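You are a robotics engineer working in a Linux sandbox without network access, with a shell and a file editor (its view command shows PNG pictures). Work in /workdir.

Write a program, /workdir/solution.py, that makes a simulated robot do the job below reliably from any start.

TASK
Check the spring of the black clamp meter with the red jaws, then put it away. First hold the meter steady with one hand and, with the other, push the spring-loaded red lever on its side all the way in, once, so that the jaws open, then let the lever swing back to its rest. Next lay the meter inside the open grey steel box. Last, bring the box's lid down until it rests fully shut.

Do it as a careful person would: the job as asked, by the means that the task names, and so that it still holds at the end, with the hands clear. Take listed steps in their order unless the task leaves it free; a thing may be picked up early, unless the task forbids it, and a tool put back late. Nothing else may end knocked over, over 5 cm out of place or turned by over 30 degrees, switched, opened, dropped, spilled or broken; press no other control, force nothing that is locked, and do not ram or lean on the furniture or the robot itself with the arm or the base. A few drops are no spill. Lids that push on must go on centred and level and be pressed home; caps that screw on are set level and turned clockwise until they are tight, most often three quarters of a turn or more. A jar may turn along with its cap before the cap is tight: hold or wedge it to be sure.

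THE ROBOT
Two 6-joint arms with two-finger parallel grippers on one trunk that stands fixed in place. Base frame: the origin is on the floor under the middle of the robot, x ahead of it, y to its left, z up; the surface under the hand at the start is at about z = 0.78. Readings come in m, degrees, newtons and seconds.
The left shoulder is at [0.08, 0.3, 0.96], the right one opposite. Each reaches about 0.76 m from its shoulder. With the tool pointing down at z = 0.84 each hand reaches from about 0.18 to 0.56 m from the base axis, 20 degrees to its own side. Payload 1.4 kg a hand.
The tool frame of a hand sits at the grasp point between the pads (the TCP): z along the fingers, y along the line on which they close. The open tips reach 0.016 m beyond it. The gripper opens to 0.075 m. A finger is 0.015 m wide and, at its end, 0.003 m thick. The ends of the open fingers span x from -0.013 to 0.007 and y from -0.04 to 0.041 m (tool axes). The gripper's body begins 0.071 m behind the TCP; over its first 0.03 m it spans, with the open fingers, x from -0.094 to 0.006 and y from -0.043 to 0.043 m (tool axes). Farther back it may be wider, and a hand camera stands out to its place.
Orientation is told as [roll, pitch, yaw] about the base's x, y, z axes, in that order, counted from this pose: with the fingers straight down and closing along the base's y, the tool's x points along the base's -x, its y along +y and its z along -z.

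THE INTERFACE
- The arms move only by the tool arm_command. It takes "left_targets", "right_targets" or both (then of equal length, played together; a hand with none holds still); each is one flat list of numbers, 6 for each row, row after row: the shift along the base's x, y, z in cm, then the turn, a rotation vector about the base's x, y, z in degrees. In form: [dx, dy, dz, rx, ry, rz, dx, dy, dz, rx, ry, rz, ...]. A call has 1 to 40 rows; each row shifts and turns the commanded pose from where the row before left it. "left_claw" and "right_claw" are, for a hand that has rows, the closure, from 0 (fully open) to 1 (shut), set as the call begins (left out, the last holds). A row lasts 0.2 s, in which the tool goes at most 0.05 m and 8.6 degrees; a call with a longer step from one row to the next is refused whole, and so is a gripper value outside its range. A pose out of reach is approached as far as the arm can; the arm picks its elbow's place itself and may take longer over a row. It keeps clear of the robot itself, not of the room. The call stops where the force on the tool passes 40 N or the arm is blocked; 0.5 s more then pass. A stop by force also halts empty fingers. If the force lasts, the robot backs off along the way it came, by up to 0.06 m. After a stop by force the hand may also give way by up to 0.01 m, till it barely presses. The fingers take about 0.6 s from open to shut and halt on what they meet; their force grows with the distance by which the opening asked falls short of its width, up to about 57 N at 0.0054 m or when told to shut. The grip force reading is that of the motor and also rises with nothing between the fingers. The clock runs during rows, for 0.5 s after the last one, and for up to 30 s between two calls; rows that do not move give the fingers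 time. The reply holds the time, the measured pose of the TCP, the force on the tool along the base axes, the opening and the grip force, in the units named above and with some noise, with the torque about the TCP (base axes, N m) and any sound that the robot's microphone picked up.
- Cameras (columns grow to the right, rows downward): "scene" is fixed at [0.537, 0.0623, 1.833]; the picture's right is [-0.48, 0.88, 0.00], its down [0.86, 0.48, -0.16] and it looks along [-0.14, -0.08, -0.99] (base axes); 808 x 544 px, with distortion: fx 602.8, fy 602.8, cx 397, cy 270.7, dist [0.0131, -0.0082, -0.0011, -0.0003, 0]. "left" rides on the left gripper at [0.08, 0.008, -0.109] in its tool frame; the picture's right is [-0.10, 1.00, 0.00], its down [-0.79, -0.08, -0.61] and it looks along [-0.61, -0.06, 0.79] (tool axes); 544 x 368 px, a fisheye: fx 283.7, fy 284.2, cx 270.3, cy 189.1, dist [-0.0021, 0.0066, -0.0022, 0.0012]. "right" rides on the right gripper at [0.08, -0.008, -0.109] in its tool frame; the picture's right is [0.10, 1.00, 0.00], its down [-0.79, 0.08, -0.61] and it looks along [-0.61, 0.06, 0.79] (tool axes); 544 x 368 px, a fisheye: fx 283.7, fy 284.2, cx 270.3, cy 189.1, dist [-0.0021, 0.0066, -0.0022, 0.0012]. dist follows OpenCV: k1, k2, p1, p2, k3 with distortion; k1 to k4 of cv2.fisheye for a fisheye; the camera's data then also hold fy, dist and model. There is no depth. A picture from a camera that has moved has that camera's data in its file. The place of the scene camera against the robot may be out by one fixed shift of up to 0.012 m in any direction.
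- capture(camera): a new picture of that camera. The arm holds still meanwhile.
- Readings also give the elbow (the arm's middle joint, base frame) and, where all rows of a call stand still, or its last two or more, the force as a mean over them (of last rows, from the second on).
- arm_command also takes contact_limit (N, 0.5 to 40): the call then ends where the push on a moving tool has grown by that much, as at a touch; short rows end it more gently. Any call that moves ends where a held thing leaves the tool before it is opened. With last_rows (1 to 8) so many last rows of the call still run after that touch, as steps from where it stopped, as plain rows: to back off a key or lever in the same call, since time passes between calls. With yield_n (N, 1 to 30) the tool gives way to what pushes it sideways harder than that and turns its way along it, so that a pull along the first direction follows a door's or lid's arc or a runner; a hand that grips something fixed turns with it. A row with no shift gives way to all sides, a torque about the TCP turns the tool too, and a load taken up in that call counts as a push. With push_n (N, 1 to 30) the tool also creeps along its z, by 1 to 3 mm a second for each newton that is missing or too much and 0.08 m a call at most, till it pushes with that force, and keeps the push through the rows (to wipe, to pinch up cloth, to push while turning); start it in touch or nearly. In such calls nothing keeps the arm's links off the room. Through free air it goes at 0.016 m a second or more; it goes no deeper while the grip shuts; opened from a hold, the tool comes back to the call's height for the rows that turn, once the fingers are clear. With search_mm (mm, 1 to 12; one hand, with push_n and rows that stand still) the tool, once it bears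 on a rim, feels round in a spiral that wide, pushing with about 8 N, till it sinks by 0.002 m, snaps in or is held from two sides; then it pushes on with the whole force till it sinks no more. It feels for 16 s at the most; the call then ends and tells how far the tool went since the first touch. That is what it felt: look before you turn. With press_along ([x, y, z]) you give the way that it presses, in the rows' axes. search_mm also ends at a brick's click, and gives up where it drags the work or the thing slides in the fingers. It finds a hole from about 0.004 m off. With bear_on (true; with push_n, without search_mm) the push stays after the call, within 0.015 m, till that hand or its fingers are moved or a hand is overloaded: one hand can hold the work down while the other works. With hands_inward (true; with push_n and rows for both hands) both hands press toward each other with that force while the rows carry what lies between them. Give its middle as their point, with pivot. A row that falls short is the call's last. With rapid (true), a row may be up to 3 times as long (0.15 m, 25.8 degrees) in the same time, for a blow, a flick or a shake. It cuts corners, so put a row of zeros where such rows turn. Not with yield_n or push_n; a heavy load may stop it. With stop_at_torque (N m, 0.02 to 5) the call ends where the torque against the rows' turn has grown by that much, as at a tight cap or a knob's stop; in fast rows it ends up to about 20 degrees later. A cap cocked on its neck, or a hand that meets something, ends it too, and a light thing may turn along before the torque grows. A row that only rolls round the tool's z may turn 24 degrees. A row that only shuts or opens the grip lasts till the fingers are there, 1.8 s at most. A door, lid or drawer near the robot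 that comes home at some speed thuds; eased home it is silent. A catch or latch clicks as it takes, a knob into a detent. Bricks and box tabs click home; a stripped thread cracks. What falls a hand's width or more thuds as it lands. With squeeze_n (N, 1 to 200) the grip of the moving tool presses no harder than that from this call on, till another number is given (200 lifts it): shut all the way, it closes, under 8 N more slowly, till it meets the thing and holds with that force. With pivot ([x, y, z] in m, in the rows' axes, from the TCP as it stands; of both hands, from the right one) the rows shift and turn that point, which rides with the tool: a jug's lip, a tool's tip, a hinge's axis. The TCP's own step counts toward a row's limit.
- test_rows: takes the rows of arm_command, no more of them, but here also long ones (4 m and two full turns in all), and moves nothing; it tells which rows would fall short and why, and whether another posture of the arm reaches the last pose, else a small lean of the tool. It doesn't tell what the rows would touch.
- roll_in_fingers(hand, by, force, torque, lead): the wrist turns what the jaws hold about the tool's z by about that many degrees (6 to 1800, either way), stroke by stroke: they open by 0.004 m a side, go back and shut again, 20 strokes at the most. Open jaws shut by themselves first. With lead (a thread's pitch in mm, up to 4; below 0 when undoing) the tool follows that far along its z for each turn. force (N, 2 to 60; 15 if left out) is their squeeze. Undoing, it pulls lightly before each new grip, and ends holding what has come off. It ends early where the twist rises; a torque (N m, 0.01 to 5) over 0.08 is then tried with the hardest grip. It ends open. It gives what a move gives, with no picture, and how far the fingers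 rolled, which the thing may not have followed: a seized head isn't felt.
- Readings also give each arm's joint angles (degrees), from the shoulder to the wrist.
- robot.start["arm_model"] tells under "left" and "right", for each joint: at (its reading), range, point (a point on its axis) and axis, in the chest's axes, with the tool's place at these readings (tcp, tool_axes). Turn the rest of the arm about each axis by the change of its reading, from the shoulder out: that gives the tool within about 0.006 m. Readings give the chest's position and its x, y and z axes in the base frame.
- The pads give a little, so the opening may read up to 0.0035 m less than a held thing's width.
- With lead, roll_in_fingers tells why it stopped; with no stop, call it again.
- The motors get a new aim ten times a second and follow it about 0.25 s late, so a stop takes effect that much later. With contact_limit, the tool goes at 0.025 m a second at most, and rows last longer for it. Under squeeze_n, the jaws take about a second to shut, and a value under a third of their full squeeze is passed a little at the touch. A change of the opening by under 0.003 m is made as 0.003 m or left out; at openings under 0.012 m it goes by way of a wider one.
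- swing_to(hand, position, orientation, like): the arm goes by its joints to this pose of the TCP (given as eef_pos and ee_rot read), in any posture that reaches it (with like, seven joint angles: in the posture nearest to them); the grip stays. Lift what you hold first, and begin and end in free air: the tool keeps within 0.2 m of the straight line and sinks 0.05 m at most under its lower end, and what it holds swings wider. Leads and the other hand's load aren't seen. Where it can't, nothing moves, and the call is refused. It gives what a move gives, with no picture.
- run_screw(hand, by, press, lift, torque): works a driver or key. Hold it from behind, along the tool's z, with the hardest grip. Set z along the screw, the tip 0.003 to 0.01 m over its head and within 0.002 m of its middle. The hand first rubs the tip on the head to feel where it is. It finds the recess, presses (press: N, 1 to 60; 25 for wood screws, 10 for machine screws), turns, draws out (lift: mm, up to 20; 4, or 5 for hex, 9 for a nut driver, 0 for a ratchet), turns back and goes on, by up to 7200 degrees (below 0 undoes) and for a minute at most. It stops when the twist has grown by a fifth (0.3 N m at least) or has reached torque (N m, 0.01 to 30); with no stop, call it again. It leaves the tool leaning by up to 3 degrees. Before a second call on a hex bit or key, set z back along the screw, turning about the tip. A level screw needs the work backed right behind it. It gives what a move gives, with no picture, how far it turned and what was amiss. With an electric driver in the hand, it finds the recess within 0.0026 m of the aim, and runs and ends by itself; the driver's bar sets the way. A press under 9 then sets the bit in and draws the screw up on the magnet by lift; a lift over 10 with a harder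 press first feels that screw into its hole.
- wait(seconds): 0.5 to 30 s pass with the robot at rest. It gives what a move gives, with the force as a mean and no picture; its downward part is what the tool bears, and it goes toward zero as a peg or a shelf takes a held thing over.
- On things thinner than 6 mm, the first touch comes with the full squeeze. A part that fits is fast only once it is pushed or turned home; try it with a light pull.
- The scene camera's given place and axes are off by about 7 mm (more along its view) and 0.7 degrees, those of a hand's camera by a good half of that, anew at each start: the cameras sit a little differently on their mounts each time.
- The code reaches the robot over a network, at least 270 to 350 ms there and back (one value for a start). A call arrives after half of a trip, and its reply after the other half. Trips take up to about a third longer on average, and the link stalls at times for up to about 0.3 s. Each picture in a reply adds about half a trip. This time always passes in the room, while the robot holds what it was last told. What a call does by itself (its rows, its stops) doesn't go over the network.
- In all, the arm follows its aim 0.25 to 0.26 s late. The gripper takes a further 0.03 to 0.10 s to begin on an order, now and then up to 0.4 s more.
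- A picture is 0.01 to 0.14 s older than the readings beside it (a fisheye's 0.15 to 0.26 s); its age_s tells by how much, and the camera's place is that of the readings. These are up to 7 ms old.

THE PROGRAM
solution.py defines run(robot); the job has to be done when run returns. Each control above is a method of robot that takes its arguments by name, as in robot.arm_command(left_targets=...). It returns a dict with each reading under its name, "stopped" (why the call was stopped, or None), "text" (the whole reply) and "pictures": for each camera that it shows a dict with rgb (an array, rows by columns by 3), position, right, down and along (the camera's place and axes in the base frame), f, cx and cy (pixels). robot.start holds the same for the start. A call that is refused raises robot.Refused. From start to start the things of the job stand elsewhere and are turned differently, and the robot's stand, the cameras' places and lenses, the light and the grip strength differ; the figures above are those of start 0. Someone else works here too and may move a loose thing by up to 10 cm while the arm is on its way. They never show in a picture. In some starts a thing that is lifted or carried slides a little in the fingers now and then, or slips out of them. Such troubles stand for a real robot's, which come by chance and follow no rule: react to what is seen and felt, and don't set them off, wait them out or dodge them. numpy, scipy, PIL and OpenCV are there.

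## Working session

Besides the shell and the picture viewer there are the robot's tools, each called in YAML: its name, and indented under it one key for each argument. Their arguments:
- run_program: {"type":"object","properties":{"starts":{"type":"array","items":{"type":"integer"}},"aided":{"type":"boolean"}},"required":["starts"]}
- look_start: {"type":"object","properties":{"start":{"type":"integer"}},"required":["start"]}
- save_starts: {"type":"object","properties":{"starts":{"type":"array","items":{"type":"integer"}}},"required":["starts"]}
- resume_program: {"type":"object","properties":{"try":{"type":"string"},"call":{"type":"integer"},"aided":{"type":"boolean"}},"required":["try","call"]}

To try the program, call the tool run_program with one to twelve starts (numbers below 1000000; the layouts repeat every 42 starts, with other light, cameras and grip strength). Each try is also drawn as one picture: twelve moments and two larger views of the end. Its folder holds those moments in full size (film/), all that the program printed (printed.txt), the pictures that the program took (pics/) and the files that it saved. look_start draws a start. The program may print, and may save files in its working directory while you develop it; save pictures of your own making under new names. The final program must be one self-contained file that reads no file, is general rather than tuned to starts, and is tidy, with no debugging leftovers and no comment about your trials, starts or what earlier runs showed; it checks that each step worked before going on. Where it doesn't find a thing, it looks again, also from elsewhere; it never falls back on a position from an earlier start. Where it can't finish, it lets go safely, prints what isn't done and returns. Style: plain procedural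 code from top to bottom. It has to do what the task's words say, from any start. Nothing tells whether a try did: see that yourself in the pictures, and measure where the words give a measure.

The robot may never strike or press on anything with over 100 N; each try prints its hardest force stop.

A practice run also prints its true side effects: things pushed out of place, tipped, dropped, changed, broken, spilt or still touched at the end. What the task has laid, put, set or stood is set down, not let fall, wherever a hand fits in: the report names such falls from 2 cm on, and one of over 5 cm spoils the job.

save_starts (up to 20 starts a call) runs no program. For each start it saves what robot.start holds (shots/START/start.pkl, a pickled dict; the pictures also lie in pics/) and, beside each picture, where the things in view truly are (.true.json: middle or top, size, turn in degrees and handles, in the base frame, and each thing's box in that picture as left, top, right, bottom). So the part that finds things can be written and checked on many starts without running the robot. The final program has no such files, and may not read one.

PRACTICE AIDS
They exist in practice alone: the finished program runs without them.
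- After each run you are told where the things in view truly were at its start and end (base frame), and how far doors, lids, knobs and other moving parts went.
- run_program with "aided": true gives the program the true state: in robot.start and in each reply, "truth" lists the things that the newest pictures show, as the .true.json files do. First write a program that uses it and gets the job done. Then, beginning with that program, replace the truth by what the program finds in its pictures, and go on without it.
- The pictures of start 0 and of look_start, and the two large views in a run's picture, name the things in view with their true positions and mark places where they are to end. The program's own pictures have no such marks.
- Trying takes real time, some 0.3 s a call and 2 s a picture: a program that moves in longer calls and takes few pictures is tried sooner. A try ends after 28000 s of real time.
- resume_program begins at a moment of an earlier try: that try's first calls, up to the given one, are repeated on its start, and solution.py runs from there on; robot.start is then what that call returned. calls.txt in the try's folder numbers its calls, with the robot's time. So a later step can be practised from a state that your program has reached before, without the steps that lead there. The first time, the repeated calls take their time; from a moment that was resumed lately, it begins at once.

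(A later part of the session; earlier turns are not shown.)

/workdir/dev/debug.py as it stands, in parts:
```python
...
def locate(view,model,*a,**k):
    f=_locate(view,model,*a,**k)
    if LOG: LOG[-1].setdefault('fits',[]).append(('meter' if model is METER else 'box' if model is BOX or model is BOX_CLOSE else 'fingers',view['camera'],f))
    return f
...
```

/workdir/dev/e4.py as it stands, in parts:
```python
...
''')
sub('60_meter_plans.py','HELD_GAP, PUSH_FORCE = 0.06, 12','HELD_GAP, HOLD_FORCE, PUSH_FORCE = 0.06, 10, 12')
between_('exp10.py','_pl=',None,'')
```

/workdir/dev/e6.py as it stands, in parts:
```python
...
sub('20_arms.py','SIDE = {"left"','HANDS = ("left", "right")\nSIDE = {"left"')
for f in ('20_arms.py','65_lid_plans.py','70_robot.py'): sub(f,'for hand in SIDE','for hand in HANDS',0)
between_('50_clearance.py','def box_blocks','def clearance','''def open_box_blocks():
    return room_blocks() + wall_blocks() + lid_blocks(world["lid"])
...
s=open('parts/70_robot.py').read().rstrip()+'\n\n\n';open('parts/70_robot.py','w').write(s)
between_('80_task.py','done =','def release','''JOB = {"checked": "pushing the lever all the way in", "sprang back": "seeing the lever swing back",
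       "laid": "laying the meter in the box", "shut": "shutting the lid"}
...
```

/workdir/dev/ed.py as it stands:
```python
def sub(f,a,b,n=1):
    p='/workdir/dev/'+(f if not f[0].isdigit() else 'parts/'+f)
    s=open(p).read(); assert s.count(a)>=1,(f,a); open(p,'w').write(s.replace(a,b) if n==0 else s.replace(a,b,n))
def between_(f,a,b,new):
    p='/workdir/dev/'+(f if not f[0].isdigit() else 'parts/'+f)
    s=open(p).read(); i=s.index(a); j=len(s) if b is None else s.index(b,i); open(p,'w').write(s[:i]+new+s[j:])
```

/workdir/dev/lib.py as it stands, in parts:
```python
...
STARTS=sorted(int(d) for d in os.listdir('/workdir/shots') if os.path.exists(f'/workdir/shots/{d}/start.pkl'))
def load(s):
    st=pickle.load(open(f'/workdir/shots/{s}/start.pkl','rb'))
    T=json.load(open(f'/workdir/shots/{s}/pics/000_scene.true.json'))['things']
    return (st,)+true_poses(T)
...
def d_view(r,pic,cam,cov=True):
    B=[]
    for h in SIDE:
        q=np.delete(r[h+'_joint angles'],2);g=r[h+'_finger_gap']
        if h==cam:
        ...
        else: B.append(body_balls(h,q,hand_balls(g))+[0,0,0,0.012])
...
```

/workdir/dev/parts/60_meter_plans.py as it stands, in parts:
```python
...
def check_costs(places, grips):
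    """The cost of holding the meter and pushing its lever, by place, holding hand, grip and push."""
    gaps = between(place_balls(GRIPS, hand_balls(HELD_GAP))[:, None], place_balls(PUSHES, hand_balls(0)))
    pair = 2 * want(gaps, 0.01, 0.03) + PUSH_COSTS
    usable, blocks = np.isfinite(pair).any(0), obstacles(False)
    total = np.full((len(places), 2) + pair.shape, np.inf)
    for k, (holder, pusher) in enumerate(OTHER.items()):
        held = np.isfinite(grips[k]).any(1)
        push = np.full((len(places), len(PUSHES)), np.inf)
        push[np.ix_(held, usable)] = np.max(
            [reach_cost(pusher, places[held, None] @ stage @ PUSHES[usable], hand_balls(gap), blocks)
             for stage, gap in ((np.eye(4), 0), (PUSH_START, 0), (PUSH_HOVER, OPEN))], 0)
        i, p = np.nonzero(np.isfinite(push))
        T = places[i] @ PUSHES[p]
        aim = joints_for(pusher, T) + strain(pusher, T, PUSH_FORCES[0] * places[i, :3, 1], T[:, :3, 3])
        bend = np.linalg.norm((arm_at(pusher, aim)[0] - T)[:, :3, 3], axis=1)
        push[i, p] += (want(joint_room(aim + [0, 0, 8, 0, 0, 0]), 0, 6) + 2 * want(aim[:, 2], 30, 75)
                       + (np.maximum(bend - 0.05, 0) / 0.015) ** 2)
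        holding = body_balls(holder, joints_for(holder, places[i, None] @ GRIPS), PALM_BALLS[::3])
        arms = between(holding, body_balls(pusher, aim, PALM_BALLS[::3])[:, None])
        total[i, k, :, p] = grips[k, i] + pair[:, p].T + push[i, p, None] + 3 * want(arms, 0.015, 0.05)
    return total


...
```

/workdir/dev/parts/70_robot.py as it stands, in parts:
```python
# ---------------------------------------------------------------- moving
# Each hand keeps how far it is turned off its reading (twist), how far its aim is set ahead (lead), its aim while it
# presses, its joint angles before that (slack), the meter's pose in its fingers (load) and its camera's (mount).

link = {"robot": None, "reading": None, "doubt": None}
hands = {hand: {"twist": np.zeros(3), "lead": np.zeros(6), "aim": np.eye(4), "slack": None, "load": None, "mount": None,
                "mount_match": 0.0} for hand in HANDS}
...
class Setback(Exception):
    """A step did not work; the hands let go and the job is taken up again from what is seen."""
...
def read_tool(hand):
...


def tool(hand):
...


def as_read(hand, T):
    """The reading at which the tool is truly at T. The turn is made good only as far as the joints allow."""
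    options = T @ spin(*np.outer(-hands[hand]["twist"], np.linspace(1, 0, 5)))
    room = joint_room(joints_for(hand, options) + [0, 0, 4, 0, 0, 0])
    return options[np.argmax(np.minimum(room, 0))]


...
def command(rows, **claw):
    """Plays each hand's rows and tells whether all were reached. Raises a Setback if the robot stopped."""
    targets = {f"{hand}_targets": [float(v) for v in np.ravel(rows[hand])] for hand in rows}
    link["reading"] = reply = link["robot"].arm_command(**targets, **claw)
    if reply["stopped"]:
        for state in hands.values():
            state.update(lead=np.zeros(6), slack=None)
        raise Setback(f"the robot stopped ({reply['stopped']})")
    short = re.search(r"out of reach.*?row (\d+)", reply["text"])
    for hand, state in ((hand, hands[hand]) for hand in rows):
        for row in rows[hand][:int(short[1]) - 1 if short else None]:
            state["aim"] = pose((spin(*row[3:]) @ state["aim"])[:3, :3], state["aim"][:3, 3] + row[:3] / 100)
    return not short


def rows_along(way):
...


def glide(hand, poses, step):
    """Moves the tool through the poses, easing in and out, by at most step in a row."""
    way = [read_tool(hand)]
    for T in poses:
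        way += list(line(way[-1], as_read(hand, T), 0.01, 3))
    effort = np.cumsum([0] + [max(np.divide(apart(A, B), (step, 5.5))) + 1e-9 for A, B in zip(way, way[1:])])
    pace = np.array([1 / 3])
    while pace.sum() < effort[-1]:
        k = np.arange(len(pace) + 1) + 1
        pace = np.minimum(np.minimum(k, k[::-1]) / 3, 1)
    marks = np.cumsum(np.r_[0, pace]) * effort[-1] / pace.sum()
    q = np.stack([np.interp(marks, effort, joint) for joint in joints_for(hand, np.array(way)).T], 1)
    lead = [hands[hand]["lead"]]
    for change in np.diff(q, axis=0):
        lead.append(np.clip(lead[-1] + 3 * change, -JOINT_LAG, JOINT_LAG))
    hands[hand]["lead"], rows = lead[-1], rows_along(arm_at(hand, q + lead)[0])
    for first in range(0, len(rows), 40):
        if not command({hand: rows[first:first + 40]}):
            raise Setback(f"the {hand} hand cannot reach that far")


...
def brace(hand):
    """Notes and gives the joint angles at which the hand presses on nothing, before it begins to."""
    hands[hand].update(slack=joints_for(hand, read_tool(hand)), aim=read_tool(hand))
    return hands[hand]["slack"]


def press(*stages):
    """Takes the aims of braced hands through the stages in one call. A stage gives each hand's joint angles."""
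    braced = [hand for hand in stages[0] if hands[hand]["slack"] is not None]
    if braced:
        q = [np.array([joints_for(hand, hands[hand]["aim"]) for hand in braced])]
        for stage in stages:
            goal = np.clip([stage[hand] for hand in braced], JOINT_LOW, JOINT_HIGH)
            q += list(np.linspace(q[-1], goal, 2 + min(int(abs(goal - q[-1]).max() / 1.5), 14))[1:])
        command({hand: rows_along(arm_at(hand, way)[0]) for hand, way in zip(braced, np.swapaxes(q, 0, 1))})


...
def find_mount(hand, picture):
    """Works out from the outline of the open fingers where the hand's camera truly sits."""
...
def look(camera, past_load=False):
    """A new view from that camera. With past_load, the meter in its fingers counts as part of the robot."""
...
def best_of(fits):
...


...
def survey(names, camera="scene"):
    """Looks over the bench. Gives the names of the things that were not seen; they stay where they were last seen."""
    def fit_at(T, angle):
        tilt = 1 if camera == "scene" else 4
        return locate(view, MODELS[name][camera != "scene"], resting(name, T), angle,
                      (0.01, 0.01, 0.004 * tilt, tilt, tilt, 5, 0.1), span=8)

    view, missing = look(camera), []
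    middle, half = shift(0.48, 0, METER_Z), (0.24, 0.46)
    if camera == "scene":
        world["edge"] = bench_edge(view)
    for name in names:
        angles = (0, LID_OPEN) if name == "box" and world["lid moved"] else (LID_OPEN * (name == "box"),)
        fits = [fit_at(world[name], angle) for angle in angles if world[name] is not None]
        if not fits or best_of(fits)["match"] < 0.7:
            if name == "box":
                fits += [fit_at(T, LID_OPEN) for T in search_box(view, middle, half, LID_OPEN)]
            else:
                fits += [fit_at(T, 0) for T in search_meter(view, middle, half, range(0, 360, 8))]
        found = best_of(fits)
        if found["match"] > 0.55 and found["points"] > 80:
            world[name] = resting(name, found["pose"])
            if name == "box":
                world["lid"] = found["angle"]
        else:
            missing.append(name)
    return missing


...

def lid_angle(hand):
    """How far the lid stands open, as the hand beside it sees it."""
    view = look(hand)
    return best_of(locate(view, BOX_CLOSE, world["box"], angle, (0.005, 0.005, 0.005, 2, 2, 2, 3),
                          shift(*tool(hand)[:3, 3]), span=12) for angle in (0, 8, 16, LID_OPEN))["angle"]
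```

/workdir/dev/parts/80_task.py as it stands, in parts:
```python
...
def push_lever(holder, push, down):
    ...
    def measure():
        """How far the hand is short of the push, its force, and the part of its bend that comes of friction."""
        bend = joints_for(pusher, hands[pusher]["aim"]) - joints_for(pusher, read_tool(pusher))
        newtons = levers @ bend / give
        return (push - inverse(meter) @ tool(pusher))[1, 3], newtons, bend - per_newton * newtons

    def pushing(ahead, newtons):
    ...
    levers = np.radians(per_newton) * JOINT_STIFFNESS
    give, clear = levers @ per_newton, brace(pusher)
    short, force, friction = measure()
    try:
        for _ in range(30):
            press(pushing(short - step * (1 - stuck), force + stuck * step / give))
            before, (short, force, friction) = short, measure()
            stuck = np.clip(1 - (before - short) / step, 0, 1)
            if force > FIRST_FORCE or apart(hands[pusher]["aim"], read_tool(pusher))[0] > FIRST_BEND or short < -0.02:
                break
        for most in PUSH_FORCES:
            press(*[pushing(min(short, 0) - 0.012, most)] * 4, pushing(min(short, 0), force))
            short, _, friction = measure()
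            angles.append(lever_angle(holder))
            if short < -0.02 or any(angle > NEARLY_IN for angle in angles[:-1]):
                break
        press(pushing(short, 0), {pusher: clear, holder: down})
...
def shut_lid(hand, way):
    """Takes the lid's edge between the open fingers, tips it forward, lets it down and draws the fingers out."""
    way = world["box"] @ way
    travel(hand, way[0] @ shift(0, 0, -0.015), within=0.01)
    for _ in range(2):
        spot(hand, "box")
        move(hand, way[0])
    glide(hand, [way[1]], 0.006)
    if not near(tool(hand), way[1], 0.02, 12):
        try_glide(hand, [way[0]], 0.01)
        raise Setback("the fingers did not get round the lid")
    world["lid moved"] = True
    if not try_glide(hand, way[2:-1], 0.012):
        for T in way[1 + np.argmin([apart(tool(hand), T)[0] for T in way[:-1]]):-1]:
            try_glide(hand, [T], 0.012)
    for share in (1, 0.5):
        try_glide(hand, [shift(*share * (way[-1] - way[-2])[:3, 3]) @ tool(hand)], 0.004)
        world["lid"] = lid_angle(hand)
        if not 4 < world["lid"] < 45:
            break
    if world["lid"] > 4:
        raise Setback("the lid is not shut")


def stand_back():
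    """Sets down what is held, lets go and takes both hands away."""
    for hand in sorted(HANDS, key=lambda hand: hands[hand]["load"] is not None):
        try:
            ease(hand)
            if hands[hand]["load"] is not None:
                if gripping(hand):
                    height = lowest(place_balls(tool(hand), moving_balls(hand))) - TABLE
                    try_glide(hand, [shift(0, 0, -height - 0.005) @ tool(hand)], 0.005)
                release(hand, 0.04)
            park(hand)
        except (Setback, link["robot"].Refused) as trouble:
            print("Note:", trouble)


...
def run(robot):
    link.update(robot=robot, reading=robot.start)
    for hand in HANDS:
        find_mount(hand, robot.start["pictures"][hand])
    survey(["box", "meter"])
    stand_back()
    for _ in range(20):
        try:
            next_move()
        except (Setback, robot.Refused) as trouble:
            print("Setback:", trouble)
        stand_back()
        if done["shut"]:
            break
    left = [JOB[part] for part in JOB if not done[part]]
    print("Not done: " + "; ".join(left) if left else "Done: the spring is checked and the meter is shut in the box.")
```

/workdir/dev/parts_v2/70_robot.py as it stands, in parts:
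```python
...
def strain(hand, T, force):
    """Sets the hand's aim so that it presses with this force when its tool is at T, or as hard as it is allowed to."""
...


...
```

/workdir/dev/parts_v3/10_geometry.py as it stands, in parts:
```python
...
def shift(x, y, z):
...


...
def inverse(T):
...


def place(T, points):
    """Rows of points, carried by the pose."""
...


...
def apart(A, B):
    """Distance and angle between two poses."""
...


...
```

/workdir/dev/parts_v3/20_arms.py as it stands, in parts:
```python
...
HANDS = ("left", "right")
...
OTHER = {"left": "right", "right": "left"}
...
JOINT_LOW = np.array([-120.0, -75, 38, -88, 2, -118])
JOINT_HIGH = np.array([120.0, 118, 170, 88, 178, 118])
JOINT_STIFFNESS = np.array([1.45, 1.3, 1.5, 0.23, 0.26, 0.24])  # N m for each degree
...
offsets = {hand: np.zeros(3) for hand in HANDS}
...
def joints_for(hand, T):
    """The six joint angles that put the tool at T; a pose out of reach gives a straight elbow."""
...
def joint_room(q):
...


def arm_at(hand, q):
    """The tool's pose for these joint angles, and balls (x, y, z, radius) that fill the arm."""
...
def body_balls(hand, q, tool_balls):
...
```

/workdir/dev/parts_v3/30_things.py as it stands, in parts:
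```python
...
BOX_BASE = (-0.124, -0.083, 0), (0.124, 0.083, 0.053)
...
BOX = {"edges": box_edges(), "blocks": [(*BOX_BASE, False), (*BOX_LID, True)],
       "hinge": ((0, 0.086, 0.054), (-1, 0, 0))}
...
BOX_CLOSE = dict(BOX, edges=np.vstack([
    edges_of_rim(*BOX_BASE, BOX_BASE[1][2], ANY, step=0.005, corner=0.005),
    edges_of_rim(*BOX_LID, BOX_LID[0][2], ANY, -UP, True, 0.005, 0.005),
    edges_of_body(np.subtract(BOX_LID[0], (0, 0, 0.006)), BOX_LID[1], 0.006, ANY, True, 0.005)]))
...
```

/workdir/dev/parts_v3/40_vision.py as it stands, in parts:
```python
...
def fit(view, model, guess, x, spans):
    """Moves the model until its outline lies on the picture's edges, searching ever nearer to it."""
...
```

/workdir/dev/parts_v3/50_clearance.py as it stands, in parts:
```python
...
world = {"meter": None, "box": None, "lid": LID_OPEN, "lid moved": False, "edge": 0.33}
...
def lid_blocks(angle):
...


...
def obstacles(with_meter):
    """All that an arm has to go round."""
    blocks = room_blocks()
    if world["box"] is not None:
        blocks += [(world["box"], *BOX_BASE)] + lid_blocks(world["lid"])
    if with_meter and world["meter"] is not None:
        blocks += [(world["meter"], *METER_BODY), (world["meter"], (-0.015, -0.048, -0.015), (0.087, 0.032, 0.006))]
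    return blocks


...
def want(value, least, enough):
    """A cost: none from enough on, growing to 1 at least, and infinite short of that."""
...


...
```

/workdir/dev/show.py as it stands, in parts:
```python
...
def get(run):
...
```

```bash
cd /workdir/dev; cat > e7.py <<'E'
from ed import *
f='70_robot.py'
between_(f,'# Each hand keeps how far','link = {','''# Each hand keeps how far it is turned off its reading (twist), its commanded pose (aim), how far that is set ahead
# against friction (lead), its joint angles before it began to press (slack), and the poses, in its own frame, of the
# meter in its fingers (load) and of its camera (mount).

''')
sub(f,'''link = {"robot": None, "reading": None, "doubt": None}''','''link = {"robot": None, "reading": None, "doubt": None, "click": False}''')
sub(f,'''def as_read(hand, T):''','''def aim(hand):
    return shift(*offsets[hand]) @ hands[hand]["aim"]


def reset_aim(hand):
    hands[hand].update(aim=shift(*-offsets[hand]) @ read_tool(hand), lead=np.zeros(6), slack=None)


def bend_of(hand):
    """By how many degrees each joint is behind its aim."""
    return joints_for(hand, aim(hand)) - joints_for(hand, read_tool(hand))


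def as_read(hand, T):''')
sub(f,'''    if reply["stopped"]:
        for state in hands.values():
            state.update(lead=np.zeros(6), slack=None)
''','''    link["click"] |= "click" in str(reply.get("heard"))
    if reply["stopped"]:
        for hand in HANDS:
            reset_aim(hand)
''')
sub(f,'''    hands[hand]["lead"], rows = lead[-1], rows_along(arm_at(hand, q + lead)[0])
    for first in range(0, len(rows), 40):
        if not command({hand: rows[first:first + 40]}):
''','''    aims = np.clip(q + lead - lead[0] + bend_of(hand), JOINT_LOW - [0, 0, 10, 0, 0, 0], JOINT_HIGH)
    hands[hand]["lead"], rows = lead[-1], rows_along(np.array([aim(hand), *arm_at(hand, aims[1:])[0]]))
    for first in range(0, len(rows), 40):
        if not command({hand: rows[first:first + 40]}):
            reset_aim(hand)
''')
sub(f,'''    hands[hand].update(slack=joints_for(hand, read_tool(hand)), aim=read_tool(hand))
''','''    hands[hand]["slack"] = joints_for(hand, aim(hand))
''')
sub(f,'''joints_for(hand, hands[hand]["aim"]) for hand in braced''','''joints_for(hand, aim(hand)) for hand in braced''')
between_(f,'def lid_angle',None,'''def lid_angle(hand):
    """How far the lid that was let down still stands open, as the hand beside it sees it."""
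    view = look(hand)
    return best_of(locate(view, BOX_CLOSE, world["box"], angle, (0.005, 0.005, 0.005, 2, 2, 2, 3),
                          shift(*tool(hand)[:3, 3]), span=12) for angle in (0, 8, 16))["angle"]


''')
sub(f,'''        found = best_of(fits)
        if found["match"] > 0.55''','''        found = best_of([found for found in fits if found["angle"] < 45 or found["moving"] > 25] or fits)
        if found["match"] > 0.55''')
f='80_task.py'
sub(f,'''        bend = joints_for(pusher, hands[pusher]["aim"]) - joints_for(pusher, read_tool(pusher))
        newtons = levers @ bend / give
        return (push - inverse(meter) @ tool(pusher))[1, 3], newtons, bend - per_newton * newtons
''','''        newtons = levers @ bend_of(pusher) / give
        return (push - inverse(meter) @ tool(pusher))[1, 3], newtons, bend_of(pusher) - per_newton * newtons
''')
sub(f,'apart(hands[pusher]["aim"], read_tool(pusher))','apart(aim(pusher), read_tool(pusher))')
sub(f,'''    world["lid moved"] = True
''','''    world["lid moved"], link["click"] = True, False
''')
between_(f,'''        world["lid"] = lid_angle(hand)''','def stand_back','''        angle = lid_angle(hand)
        if link["click"] or angle < 4:
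            break
    if link["click"]:
        world["lid"] = 0
    elif angle > 4:
        raise Setback("the lid is not shut")


''')
sub(f,'''    for hand in HANDS:
        find_mount(hand''','''    for hand in HANDS:
        reset_aim(hand)
        find_mount(hand''')
f='50_clearance.py'
sub(f,'''        blocks += [(world["box"], *BOX_BASE)] + lid_blocks(world["lid"])
''','''        blocks += [(world["box"], *BOX_BASE)] + lid_blocks(world["lid"]) + lid_blocks(0) * world["lid moved"]
''')
f='60_meter_plans.py'
sub(f,'aim = joints_for(pusher, T) + strain','bent = joints_for(pusher, T) + strain')
sub(f,'arm_at(pusher, aim)[0]','arm_at(pusher, bent)[0]')
sub(f,'joint_room(aim + [0, 0, 8, 0, 0, 0]), 0, 6) + 2 * want(aim[:, 2]','joint_room(bent + [0, 0, 8, 0, 0, 0]), 0, 6) + 2 * want(bent[:, 2]')
sub(f,'body_balls(pusher, aim,','body_balls(pusher, bent,')
sub(f,'bend = np.linalg.norm','lag = np.linalg.norm')
sub(f,'np.maximum(bend - 0.05','np.maximum(lag - 0.05')
E
python e7.py; awk 'length>120' parts/*; grep -n '\baim\b' parts/* | cut -c1-170; cat > t44.py <<'E'
from t11 import *
r=[]
for s in STARTS:
    st,M,B=load(s);v=d_view(st,st['pictures']['scene'],'scene')
    f=locate(v,BOX,B,105,(0.01,0.01,0.004,1,1,5,0.1),span=8);r.append((int(f['moving']),s,round(f['match'],2)))
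print(sorted(r))
E
python t44.py; python build.py debug.py
```

```text
parts/20_arms.py:71:    """By how many degrees the soft joints must aim beyond T, for the hand to press with this force at this point."""
parts/70_robot.py:2:# Each hand keeps how far it is turned off its reading (twist), its commanded pose (aim), how far that is set ahead
parts/70_robot.py:7:hands = {hand: {"twist": np.zeros(3), "lead": np.zeros(6), "aim": np.eye(4), "slack": None, "load": None, "mount": None,
parts/70_robot.py:9:# Friction keeps each joint at least this many degrees behind its aim, so the aim is set ahead by as much.
parts/70_robot.py:31:def aim(hand):
parts/70_robot.py:32:    return shift(*offsets[hand]) @ hands[hand]["aim"]
parts/70_robot.py:36:    hands[hand].update(aim=shift(*-offsets[hand]) @ read_tool(hand), lead=np.zeros(6), slack=None)
parts/70_robot.py:40:    """By how many degrees each joint is behind its aim."""
parts/70_robot.py:41:    return joints_for(hand, aim(hand)) - joints_for(hand, read_tool(hand))
parts/70_robot.py:67:            state["aim"] = pose((spin(*row[3:]) @ state["aim"])[:3, :3], state["aim"][:3, 3] + row[:3] / 100)
parts/70_robot.py:91:    hands[hand]["lead"], rows = lead[-1], rows_along(np.array([aim(hand), *arm_at(hand, aims[1:])[0]]))
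parts/70_robot.py:116:    hands[hand]["slack"] = joints_for(hand, aim(hand))
parts/70_robot.py:124:        q = [np.array([joints_for(hand, aim(hand)) for hand in braced])]
parts/80_task.py:66:            if force > FIRST_FORCE or apart(aim(pusher), read_tool(pusher))[0] > FIRST_BEND or short < -0.02:
[(31, 10, np.float32(0.79)), (40, 26, np.float32(0.77)), (43, 23, np.float32(0.71)), (46, 9, np.float32(0.75)), (48, 16, np.float32(0.67)), (49, 27, np.float32(0.88)), (52, 22, np.float32(0.85)), (53, 12, np.float32(0.9)), (54, 2, np.float32(0.89)), (54, 15, np.float32(0.73)), (55, 6, np.float32(0.91)), (55, 29, np.float32(0.85)), (57, 30, np.float32(0.95)), (62, 18, np.float32(0.88)), (68, 5, np.float32(0.76)), (68, 33, np.float32(0.83)), (69, 17, np.float32(0.64)), (71, 32, np.float32(0.85)), (74, 0, np.float32(0.84)), (74, 20, np.float32(0.84)), (74, 36, np.float32(0.78)), (75, 35, np.float32(0.81)), (76, 31, np.float32(0.85)), (78, 19, np.float32(0.77)), (80, 34, np.float32(0.86)), (82, 25, np.float32(0.85)), (84, 38, np.float32(0.88)), (87, 7, np.float32(0.72)), (88, 3, np.float32(0.82)), (88, 28, np.float32(0.81)), (90, 21, np.float32(0.86)), (91, 39, np.float32(0.66)), (92, 14, np.float32(0.77)), (92, 37, np.float32(0.71)), (93, 24, np.float32(0.93)), (94, 4, np.float32(0.78)), (94, 8, np.float32(0.92)), (95, 11, np.float32(0.66)), (96, 13, np.float32(0.79))]
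```

```bash
cd /workdir/dev; cat > e7.py <<'E'
from ed import *
f='70_robot.py'
sub(f,'''        found = best_of([found for found in fits if found["angle"] < 45 or found["moving"] > 25] or fits)
''','''        found = best_of(fit for fit in fits if not world["lid moved"] or fit["angle"] < 45 or fit["moving"] > 25)
''')
sub(f,'''best_of(fit for fit in fits if not world["lid moved"] or fit["angle"] < 45 or fit["moving"] > 25)''','''best_of(each for each in fits if not world["lid moved"] or each["angle"] < 45 or each["moving"] > 25)''')
E
python e7.py; awk 'length>120' parts/*; python build.py debug.py; cat > t38.py <<'E'
from show import *
np.set_printoptions(precision=1,suppress=True,linewidth=220)
for run in sys.argv[1:]:
    L=get(run);print(run);pusher=False
    for i,e in enumerate(L[:-1]):
        if e['name']!='arm_command':
            if e['kw'].get('camera')=='scene' and pusher: print('      lever',e['truth'].get('lever'))
            continue
        r=e['reply'];pusher='left_targets' in e['kw'] and 'right_targets' in e['kw']
        if not pusher: continue
        h=min(HANDS,key=lambda k:r[k+'_finger_gap']);o=OTHER[h]
        H=pickle.loads(L[i+1]['hands']);W=pickle.loads(e['world']);offsets.update(e['shift']);link['reading']=r;hands.update(H)
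        M=W['meter'];way=M[:3,1];point=place(M,[(-0.002,-0.034,0)])[0]
        pn=strain(h,tool(h),way,point);lev=np.radians(pn)*JOINT_STIFFNESS;give=lev@pn
        dq=bend_of(h);F=lev@dq/give
        print(e['n'],h[0],len(e['kw'][h+'_targets'])//6,'lag %.0f holder %.0f'%tuple(1000*apart(aim(k),read_tool(k))[0] for k in (h,o)),'F %.1f'%F,'at',1000*(inverse(M)@tool(h))[:3,3],'res',dq-F*pn,'Fr',M[:3,:3].T@r[h+'_force'],r['stopped'] and 'STOP' or '',r.get('heard') or '')
E
```

```text
(no output)
```

run_program:
  starts: [28,24,3,17,31,38]
  aided: true

```text
start 28: the program ran to its end; ended at 356 s after 184 calls; force stops 0; side effects: none; picture: runs/036_start28/film.png
truly, at the start (base frame, m): clamp meter middle [0.531, -0.108, 0.795], turned -11.0 degrees; clamp meter jaw lever middle [0.571, -0.142, 0.795], turned to -0.0 degrees (shut 0.0, open 24.0); cash box top [0.615, 0.133, 0.784], turned 109.0 degrees; cash box lid middle [0.492, 0.09, 0.914], turned to 105.0 degrees (shut 0.0, open 105.0); cash box middle [0.615, 0.133, 0.806], turned 109.0 degrees; bit case latch middle [0.742, -0.411, 0.825], turned to -0.0 degrees (shut 0.0, open 100.0); inner red case latch middle [0.791, 0.426, 0.864], turned to 0.0 degrees (shut 0.0, open 110.0)
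truly, at the end (base frame, m): clamp meter middle [0.635, 0.143, 0.799], turned -69.0 degrees; cash box lid middle [0.617, 0.134, 0.856], turned to -0.0 degrees (shut 0.0, open 105.0)
truly, parts that move: clamp meter jaw lever turns from 0 (shut) to 24 (open) degrees: -0 at the start, -0 to 19.3 on the way, -0 at the end; cash box lid turns from 0 (shut) to 105 (open) degrees: 105 at the start, -0 to 105 on the way, -0 at the end; bit case latch turns from 0 (shut) to 100 (open) degrees: -0 at the start, -0 to -0 on the way, -0 at the end; inner red case latch turns from 0 (shut) to 110 (open) degrees: 0 at the start, 0 to 0 on the way, 0 at the end; bit case lid turns from 0 (shut) to 100 (open) degrees: -0 at the start, -0 to -0 on the way, -0 at the end; carton bottom flap turns from -100 (shut) to 30 (open) degrees: 0.1 at the start, 0.1 to 0.1 on the way, 0.1 at the end; carton end flap turns from -70 (shut) to 40 (open) degrees: -0.1 at the start, -0.1 to -0.1 on the way, -0.1 at the end; red case lid turns from 0 (shut) to 100 (open) degrees: -0 at the start, -0 to -0 on the way, -0 at the end
Setback: the meter is not where it was
Done: the spring is checked and the meter is shut in the box.

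start 24: the program ran to its end; ended at 257 s after 125 calls; force stops 0; side effects: none; picture: runs/036_start24/film.png
truly, at the start (base frame, m): clamp meter middle [0.49, -0.19, 0.795], turned -103.0 degrees; clamp meter jaw lever middle [0.455, -0.229, 0.795], turned to -0.0 degrees (shut 0.0, open 24.0); cash box top [0.537, 0.249, 0.784], turned 174.0 degrees; cash box lid middle [0.524, 0.12, 0.914], turned to 105.0 degrees (shut 0.0, open 105.0); cash box middle [0.537, 0.249, 0.806], turned 174.0 degrees; bit case latch middle [0.742, -0.411, 0.825], turned to -0.0 degrees (shut 0.0, open 100.0)
truly, at the end (base frame, m): cash box lid middle [0.537, 0.251, 0.856], turned to -0.0 degrees (shut 0.0, open 105.0)
truly, parts that move: clamp meter jaw lever turns from 0 (shut) to 24 (open) degrees: -0 at the start, -0 to 24 on the way, -0 at the end; cash box lid turns from 0 (shut) to 105 (open) degrees: 105 at the start, -0 to 105 on the way, -0 at the end; bit case latch turns from 0 (shut) to 100 (open) degrees: -0 at the start, -0 to -0 on the way, -0 at the end; bit case lid turns from 0 (shut) to 100 (open) degrees: -0 at the start, -0 to -0 on the way, -0 at the end; carton end flap turns from -70 (shut) to 40 (open) degrees: -0.1 at the start, -0.1 to -0.1 on the way, -0.1 at the end; carton bottom flap turns from -100 (shut) to 30 (open) degrees: 0.1 at the start, 0.1 to 0.1 on the way, 0.1 at the end; carton top flap turns from -60 (shut) to 65 (open) degrees: 0 at the start, 0 to 0 on the way, 0 at the end; inner red case latch turns from 0 (shut) to 110 (open) degrees: 0 at the start, 0 to 0 on the way, 0 at the end
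Done: the spring is checked and the meter is shut in the box.

start 3: the program ran to its end; ended at 318 s after 160 calls; force stops 0; side effects: none; picture: runs/036_start3/film.png
truly, at the start (base frame, m): clamp meter middle [0.543, -0.211, 0.795], turned -119.0 degrees; clamp meter jaw lever middle [0.498, -0.238, 0.795], turned to -0.0 degrees (shut 0.0, open 24.0); cash box top [0.533, 0.058, 0.784], turned -50.0 degrees; cash box lid middle [0.632, 0.142, 0.914], turned to 105.0 degrees (shut 0.0, open 105.0); cash box middle [0.533, 0.058, 0.806], turned -50.0 degrees; bit case latch middle [0.742, -0.411, 0.825], turned to -0.0 degrees (shut 0.0, open 100.0); inner red case latch middle [0.791, 0.426, 0.864], turned to 0.0 degrees (shut 0.0, open 110.0)
truly, at the end (base frame, m): clamp meter middle [0.536, 0.062, 0.799], turned -50.0 degrees; cash box lid middle [0.531, 0.057, 0.856], turned to -0.0 degrees (shut 0.0, open 105.0)
truly, parts that move: clamp meter jaw lever turns from 0 (shut) to 24 (open) degrees: -0 at the start, -0 to 23.5 on the way, -0 at the end; cash box lid turns from 0 (shut) to 105 (open) degrees: 105 at the start, -0 to 105 on the way, -0 at the end; bit case latch turns from 0 (shut) to 100 (open) degrees: -0 at the start, -0 to -0 on the way, -0 at the end; inner red case latch turns from 0 (shut) to 110 (open) degrees: 0 at the start, 0 to 0 on the way, 0 at the end; bit case lid turns from 0 (shut) to 100 (open) degrees: -0 at the start, -0 to -0 on the way, -0 at the end
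Setback: the robot stopped (stopped in row 9 (right hand): the held thing left the tool; the commanded pose is now the measured one)
Done: the spring is checked and the meter is shut in the box.

start 17: the program ran to its end; ended at 362 s after 176 calls; force stops 0; side effects: none; picture: runs/036_start17/film.png
truly, at the start (base frame, m): clamp meter middle [0.541, -0.233, 0.795], turned -170.0 degrees; clamp meter jaw lever middle [0.491, -0.215, 0.795], turned to -0.0 degrees (shut 0.0, open 24.0); cash box top [0.576, 0.144, 0.784], turned 30.0 degrees; cash box lid middle [0.511, 0.257, 0.914], turned to 105.0 degrees (shut 0.0, open 105.0); cash box middle [0.576, 0.144, 0.806], turned 30.0 degrees; bit case latch middle [0.792, -0.461, 0.825], turned to -0.0 degrees (shut 0.0, open 100.0)
truly, at the end (base frame, m): clamp meter middle [0.575, 0.146, 0.799], turned 30.0 degrees; clamp meter jaw lever middle [0.628, 0.146, 0.799], turned to -0.0 degrees (shut 0.0, open 24.0); cash box top [0.576, 0.144, 0.784], turned 30.0 degrees; cash box lid middle [0.577, 0.142, 0.856], turned to -0.0 degrees (shut 0.0, open 105.0)
truly, parts that move: clamp meter jaw lever turns from 0 (shut) to 24 (open) degrees: -0 at the start, -0 to 20.9 on the way, -0 at the end; cash box lid turns from 0 (shut) to 105 (open) degrees: 105 at the start, -0 to 105 on the way, -0 at the end; bit case latch turns from 0 (shut) to 100 (open) degrees: -0 at the start, -0 to -0 on the way, -0 at the end; bit case lid turns from 0 (shut) to 100 (open) degrees: -0 at the start, -0 to -0 on the way, -0 at the end; inner red case latch turns from 0 (shut) to 110 (open) degrees: 0 at the start, 0 to 0 on the way, 0 at the end
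Setback: the meter is not where it was
Done: the spring is checked and the meter is shut in the box.

start 31: the program ran to its end; ended at 264 s after 133 calls; force stops 0; side effects: none; picture: runs/036_start31/film.png
truly, at the start (base frame, m): clamp meter middle [0.516, -0.164, 0.795], turned -51.0 degrees; clamp meter jaw lever middle [0.524, -0.217, 0.795], turned to -0.0 degrees (shut 0.0, open 24.0); cash box top [0.564, 0.174, 0.784], turned -114.0 degrees; cash box lid middle [0.683, 0.12, 0.914], turned to 105.0 degrees (shut 0.0, open 105.0); cash box middle [0.564, 0.174, 0.806], turned -114.0 degrees; bit case latch middle [0.792, -0.361, 0.825], turned to -0.0 degrees (shut 0.0, open 100.0)
truly, at the end (base frame, m): clamp meter middle [0.537, 0.142, 0.799], turned 62.0 degrees; clamp meter jaw lever middle [0.582, 0.171, 0.799], turned to -0.0 degrees (shut 0.0, open 24.0); cash box lid middle [0.533, 0.142, 0.856], turned to -0.0 degrees (shut 0.0, open 105.0)
truly, parts that move: clamp meter jaw lever turns from 0 (shut) to 24 (open) degrees: -0 at the start, -0 to 18.4 on the way, -0 at the end; cash box lid turns from 0 (shut) to 105 (open) degrees: 105 at the start, -0 to 105 on the way, -0 at the end; bit case latch turns from 0 (shut) to 100 (open) degrees: -0 at the start, -0 to -0 on the way, -0 at the end; carton end flap turns from -70 (shut) to 40 (open) degrees: -0.1 at the start, -0.1 to -0.1 on the way, -0.1 at the end; carton bottom flap turns from -100 (shut) to 30 (open) degrees: 0.1 at the start, 0.1 to 0.1 on the way, 0.1 at the end; carton top flap turns from -60 (shut) to 65 (open) degrees: 0 at the start, 0 to 0 on the way, 0 at the end
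Note: the robot stopped (stopped in row 1 (left hand): the arm was blocked (arm near the other arm); the commanded pose is now the measured one)
Setback: the lid is not shut
Done: the spring is checked and the meter is shut in the box.

start 38: the program ran to its end; ended at 777 s after 435 calls; force stops 0; side effects: none; picture: runs/036_start38/film.png
truly, at the start (base frame, m): clamp meter middle [0.468, -0.286, 0.795], turned -84.0 degrees; clamp meter jaw lever middle [0.446, -0.334, 0.795], turned to -0.0 degrees (shut 0.0, open 24.0); cash box top [0.53, -0.002, 0.784], turned -179.0 degrees; cash box lid middle [0.532, -0.132, 0.914], turned to 105.0 degrees (shut 0.0, open 105.0); cash box middle [0.53, -0.002, 0.806], turned -179.0 degrees; bit case latch middle [0.692, -0.461, 0.825], turned to -0.0 degrees (shut 0.0, open 100.0); inner red case latch middle [0.741, 0.376, 0.864], turned to 0.0 degrees (shut 0.0, open 110.0); bit case lid middle [0.814, -0.447, 0.835], turned to -0.0 degrees (shut 0.0, open 100.0); wooden bit case middle [0.81, -0.448, 0.804], turned -83.0 degrees
truly, at the end (base frame, m): clamp meter middle [0.468, -0.312, 0.795], turned 74.0 degrees; clamp meter jaw lever middle [0.506, -0.275, 0.795], turned to -0.0 degrees (shut 0.0, open 24.0); cash box top [0.53, -0.002, 0.784], turned -179.0 degrees; cash box lid middle [0.532, -0.132, 0.914], turned to 105.0 degrees (shut 0.0, open 105.0)
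truly, parts that move: clamp meter jaw lever turns from 0 (shut) to 24 (open) degrees: -0 at the start, -0 to -0 on the way, -0 at the end; cash box lid turns from 0 (shut) to 105 (open) degrees: 105 at the start, 105 to 105 on the way, 105 at the end; bit case latch turns from 0 (shut) to 100 (open) degrees: -0 at the start, -0 to -0 on the way, -0 at the end; inner red case latch turns from 0 (shut) to 110 (open) degrees: 0 at the start, 0 to 0 on the way, 0 at the end; bit case lid turns from 0 (shut) to 100 (open) degrees: -0 at the start, -0 to -0 on the way, -0 at the end
Setback: the meter met something on its way down
Not done: pushing the lever all the way in; seeing the lever swing back; laying the meter in the box; shutting the lid
```

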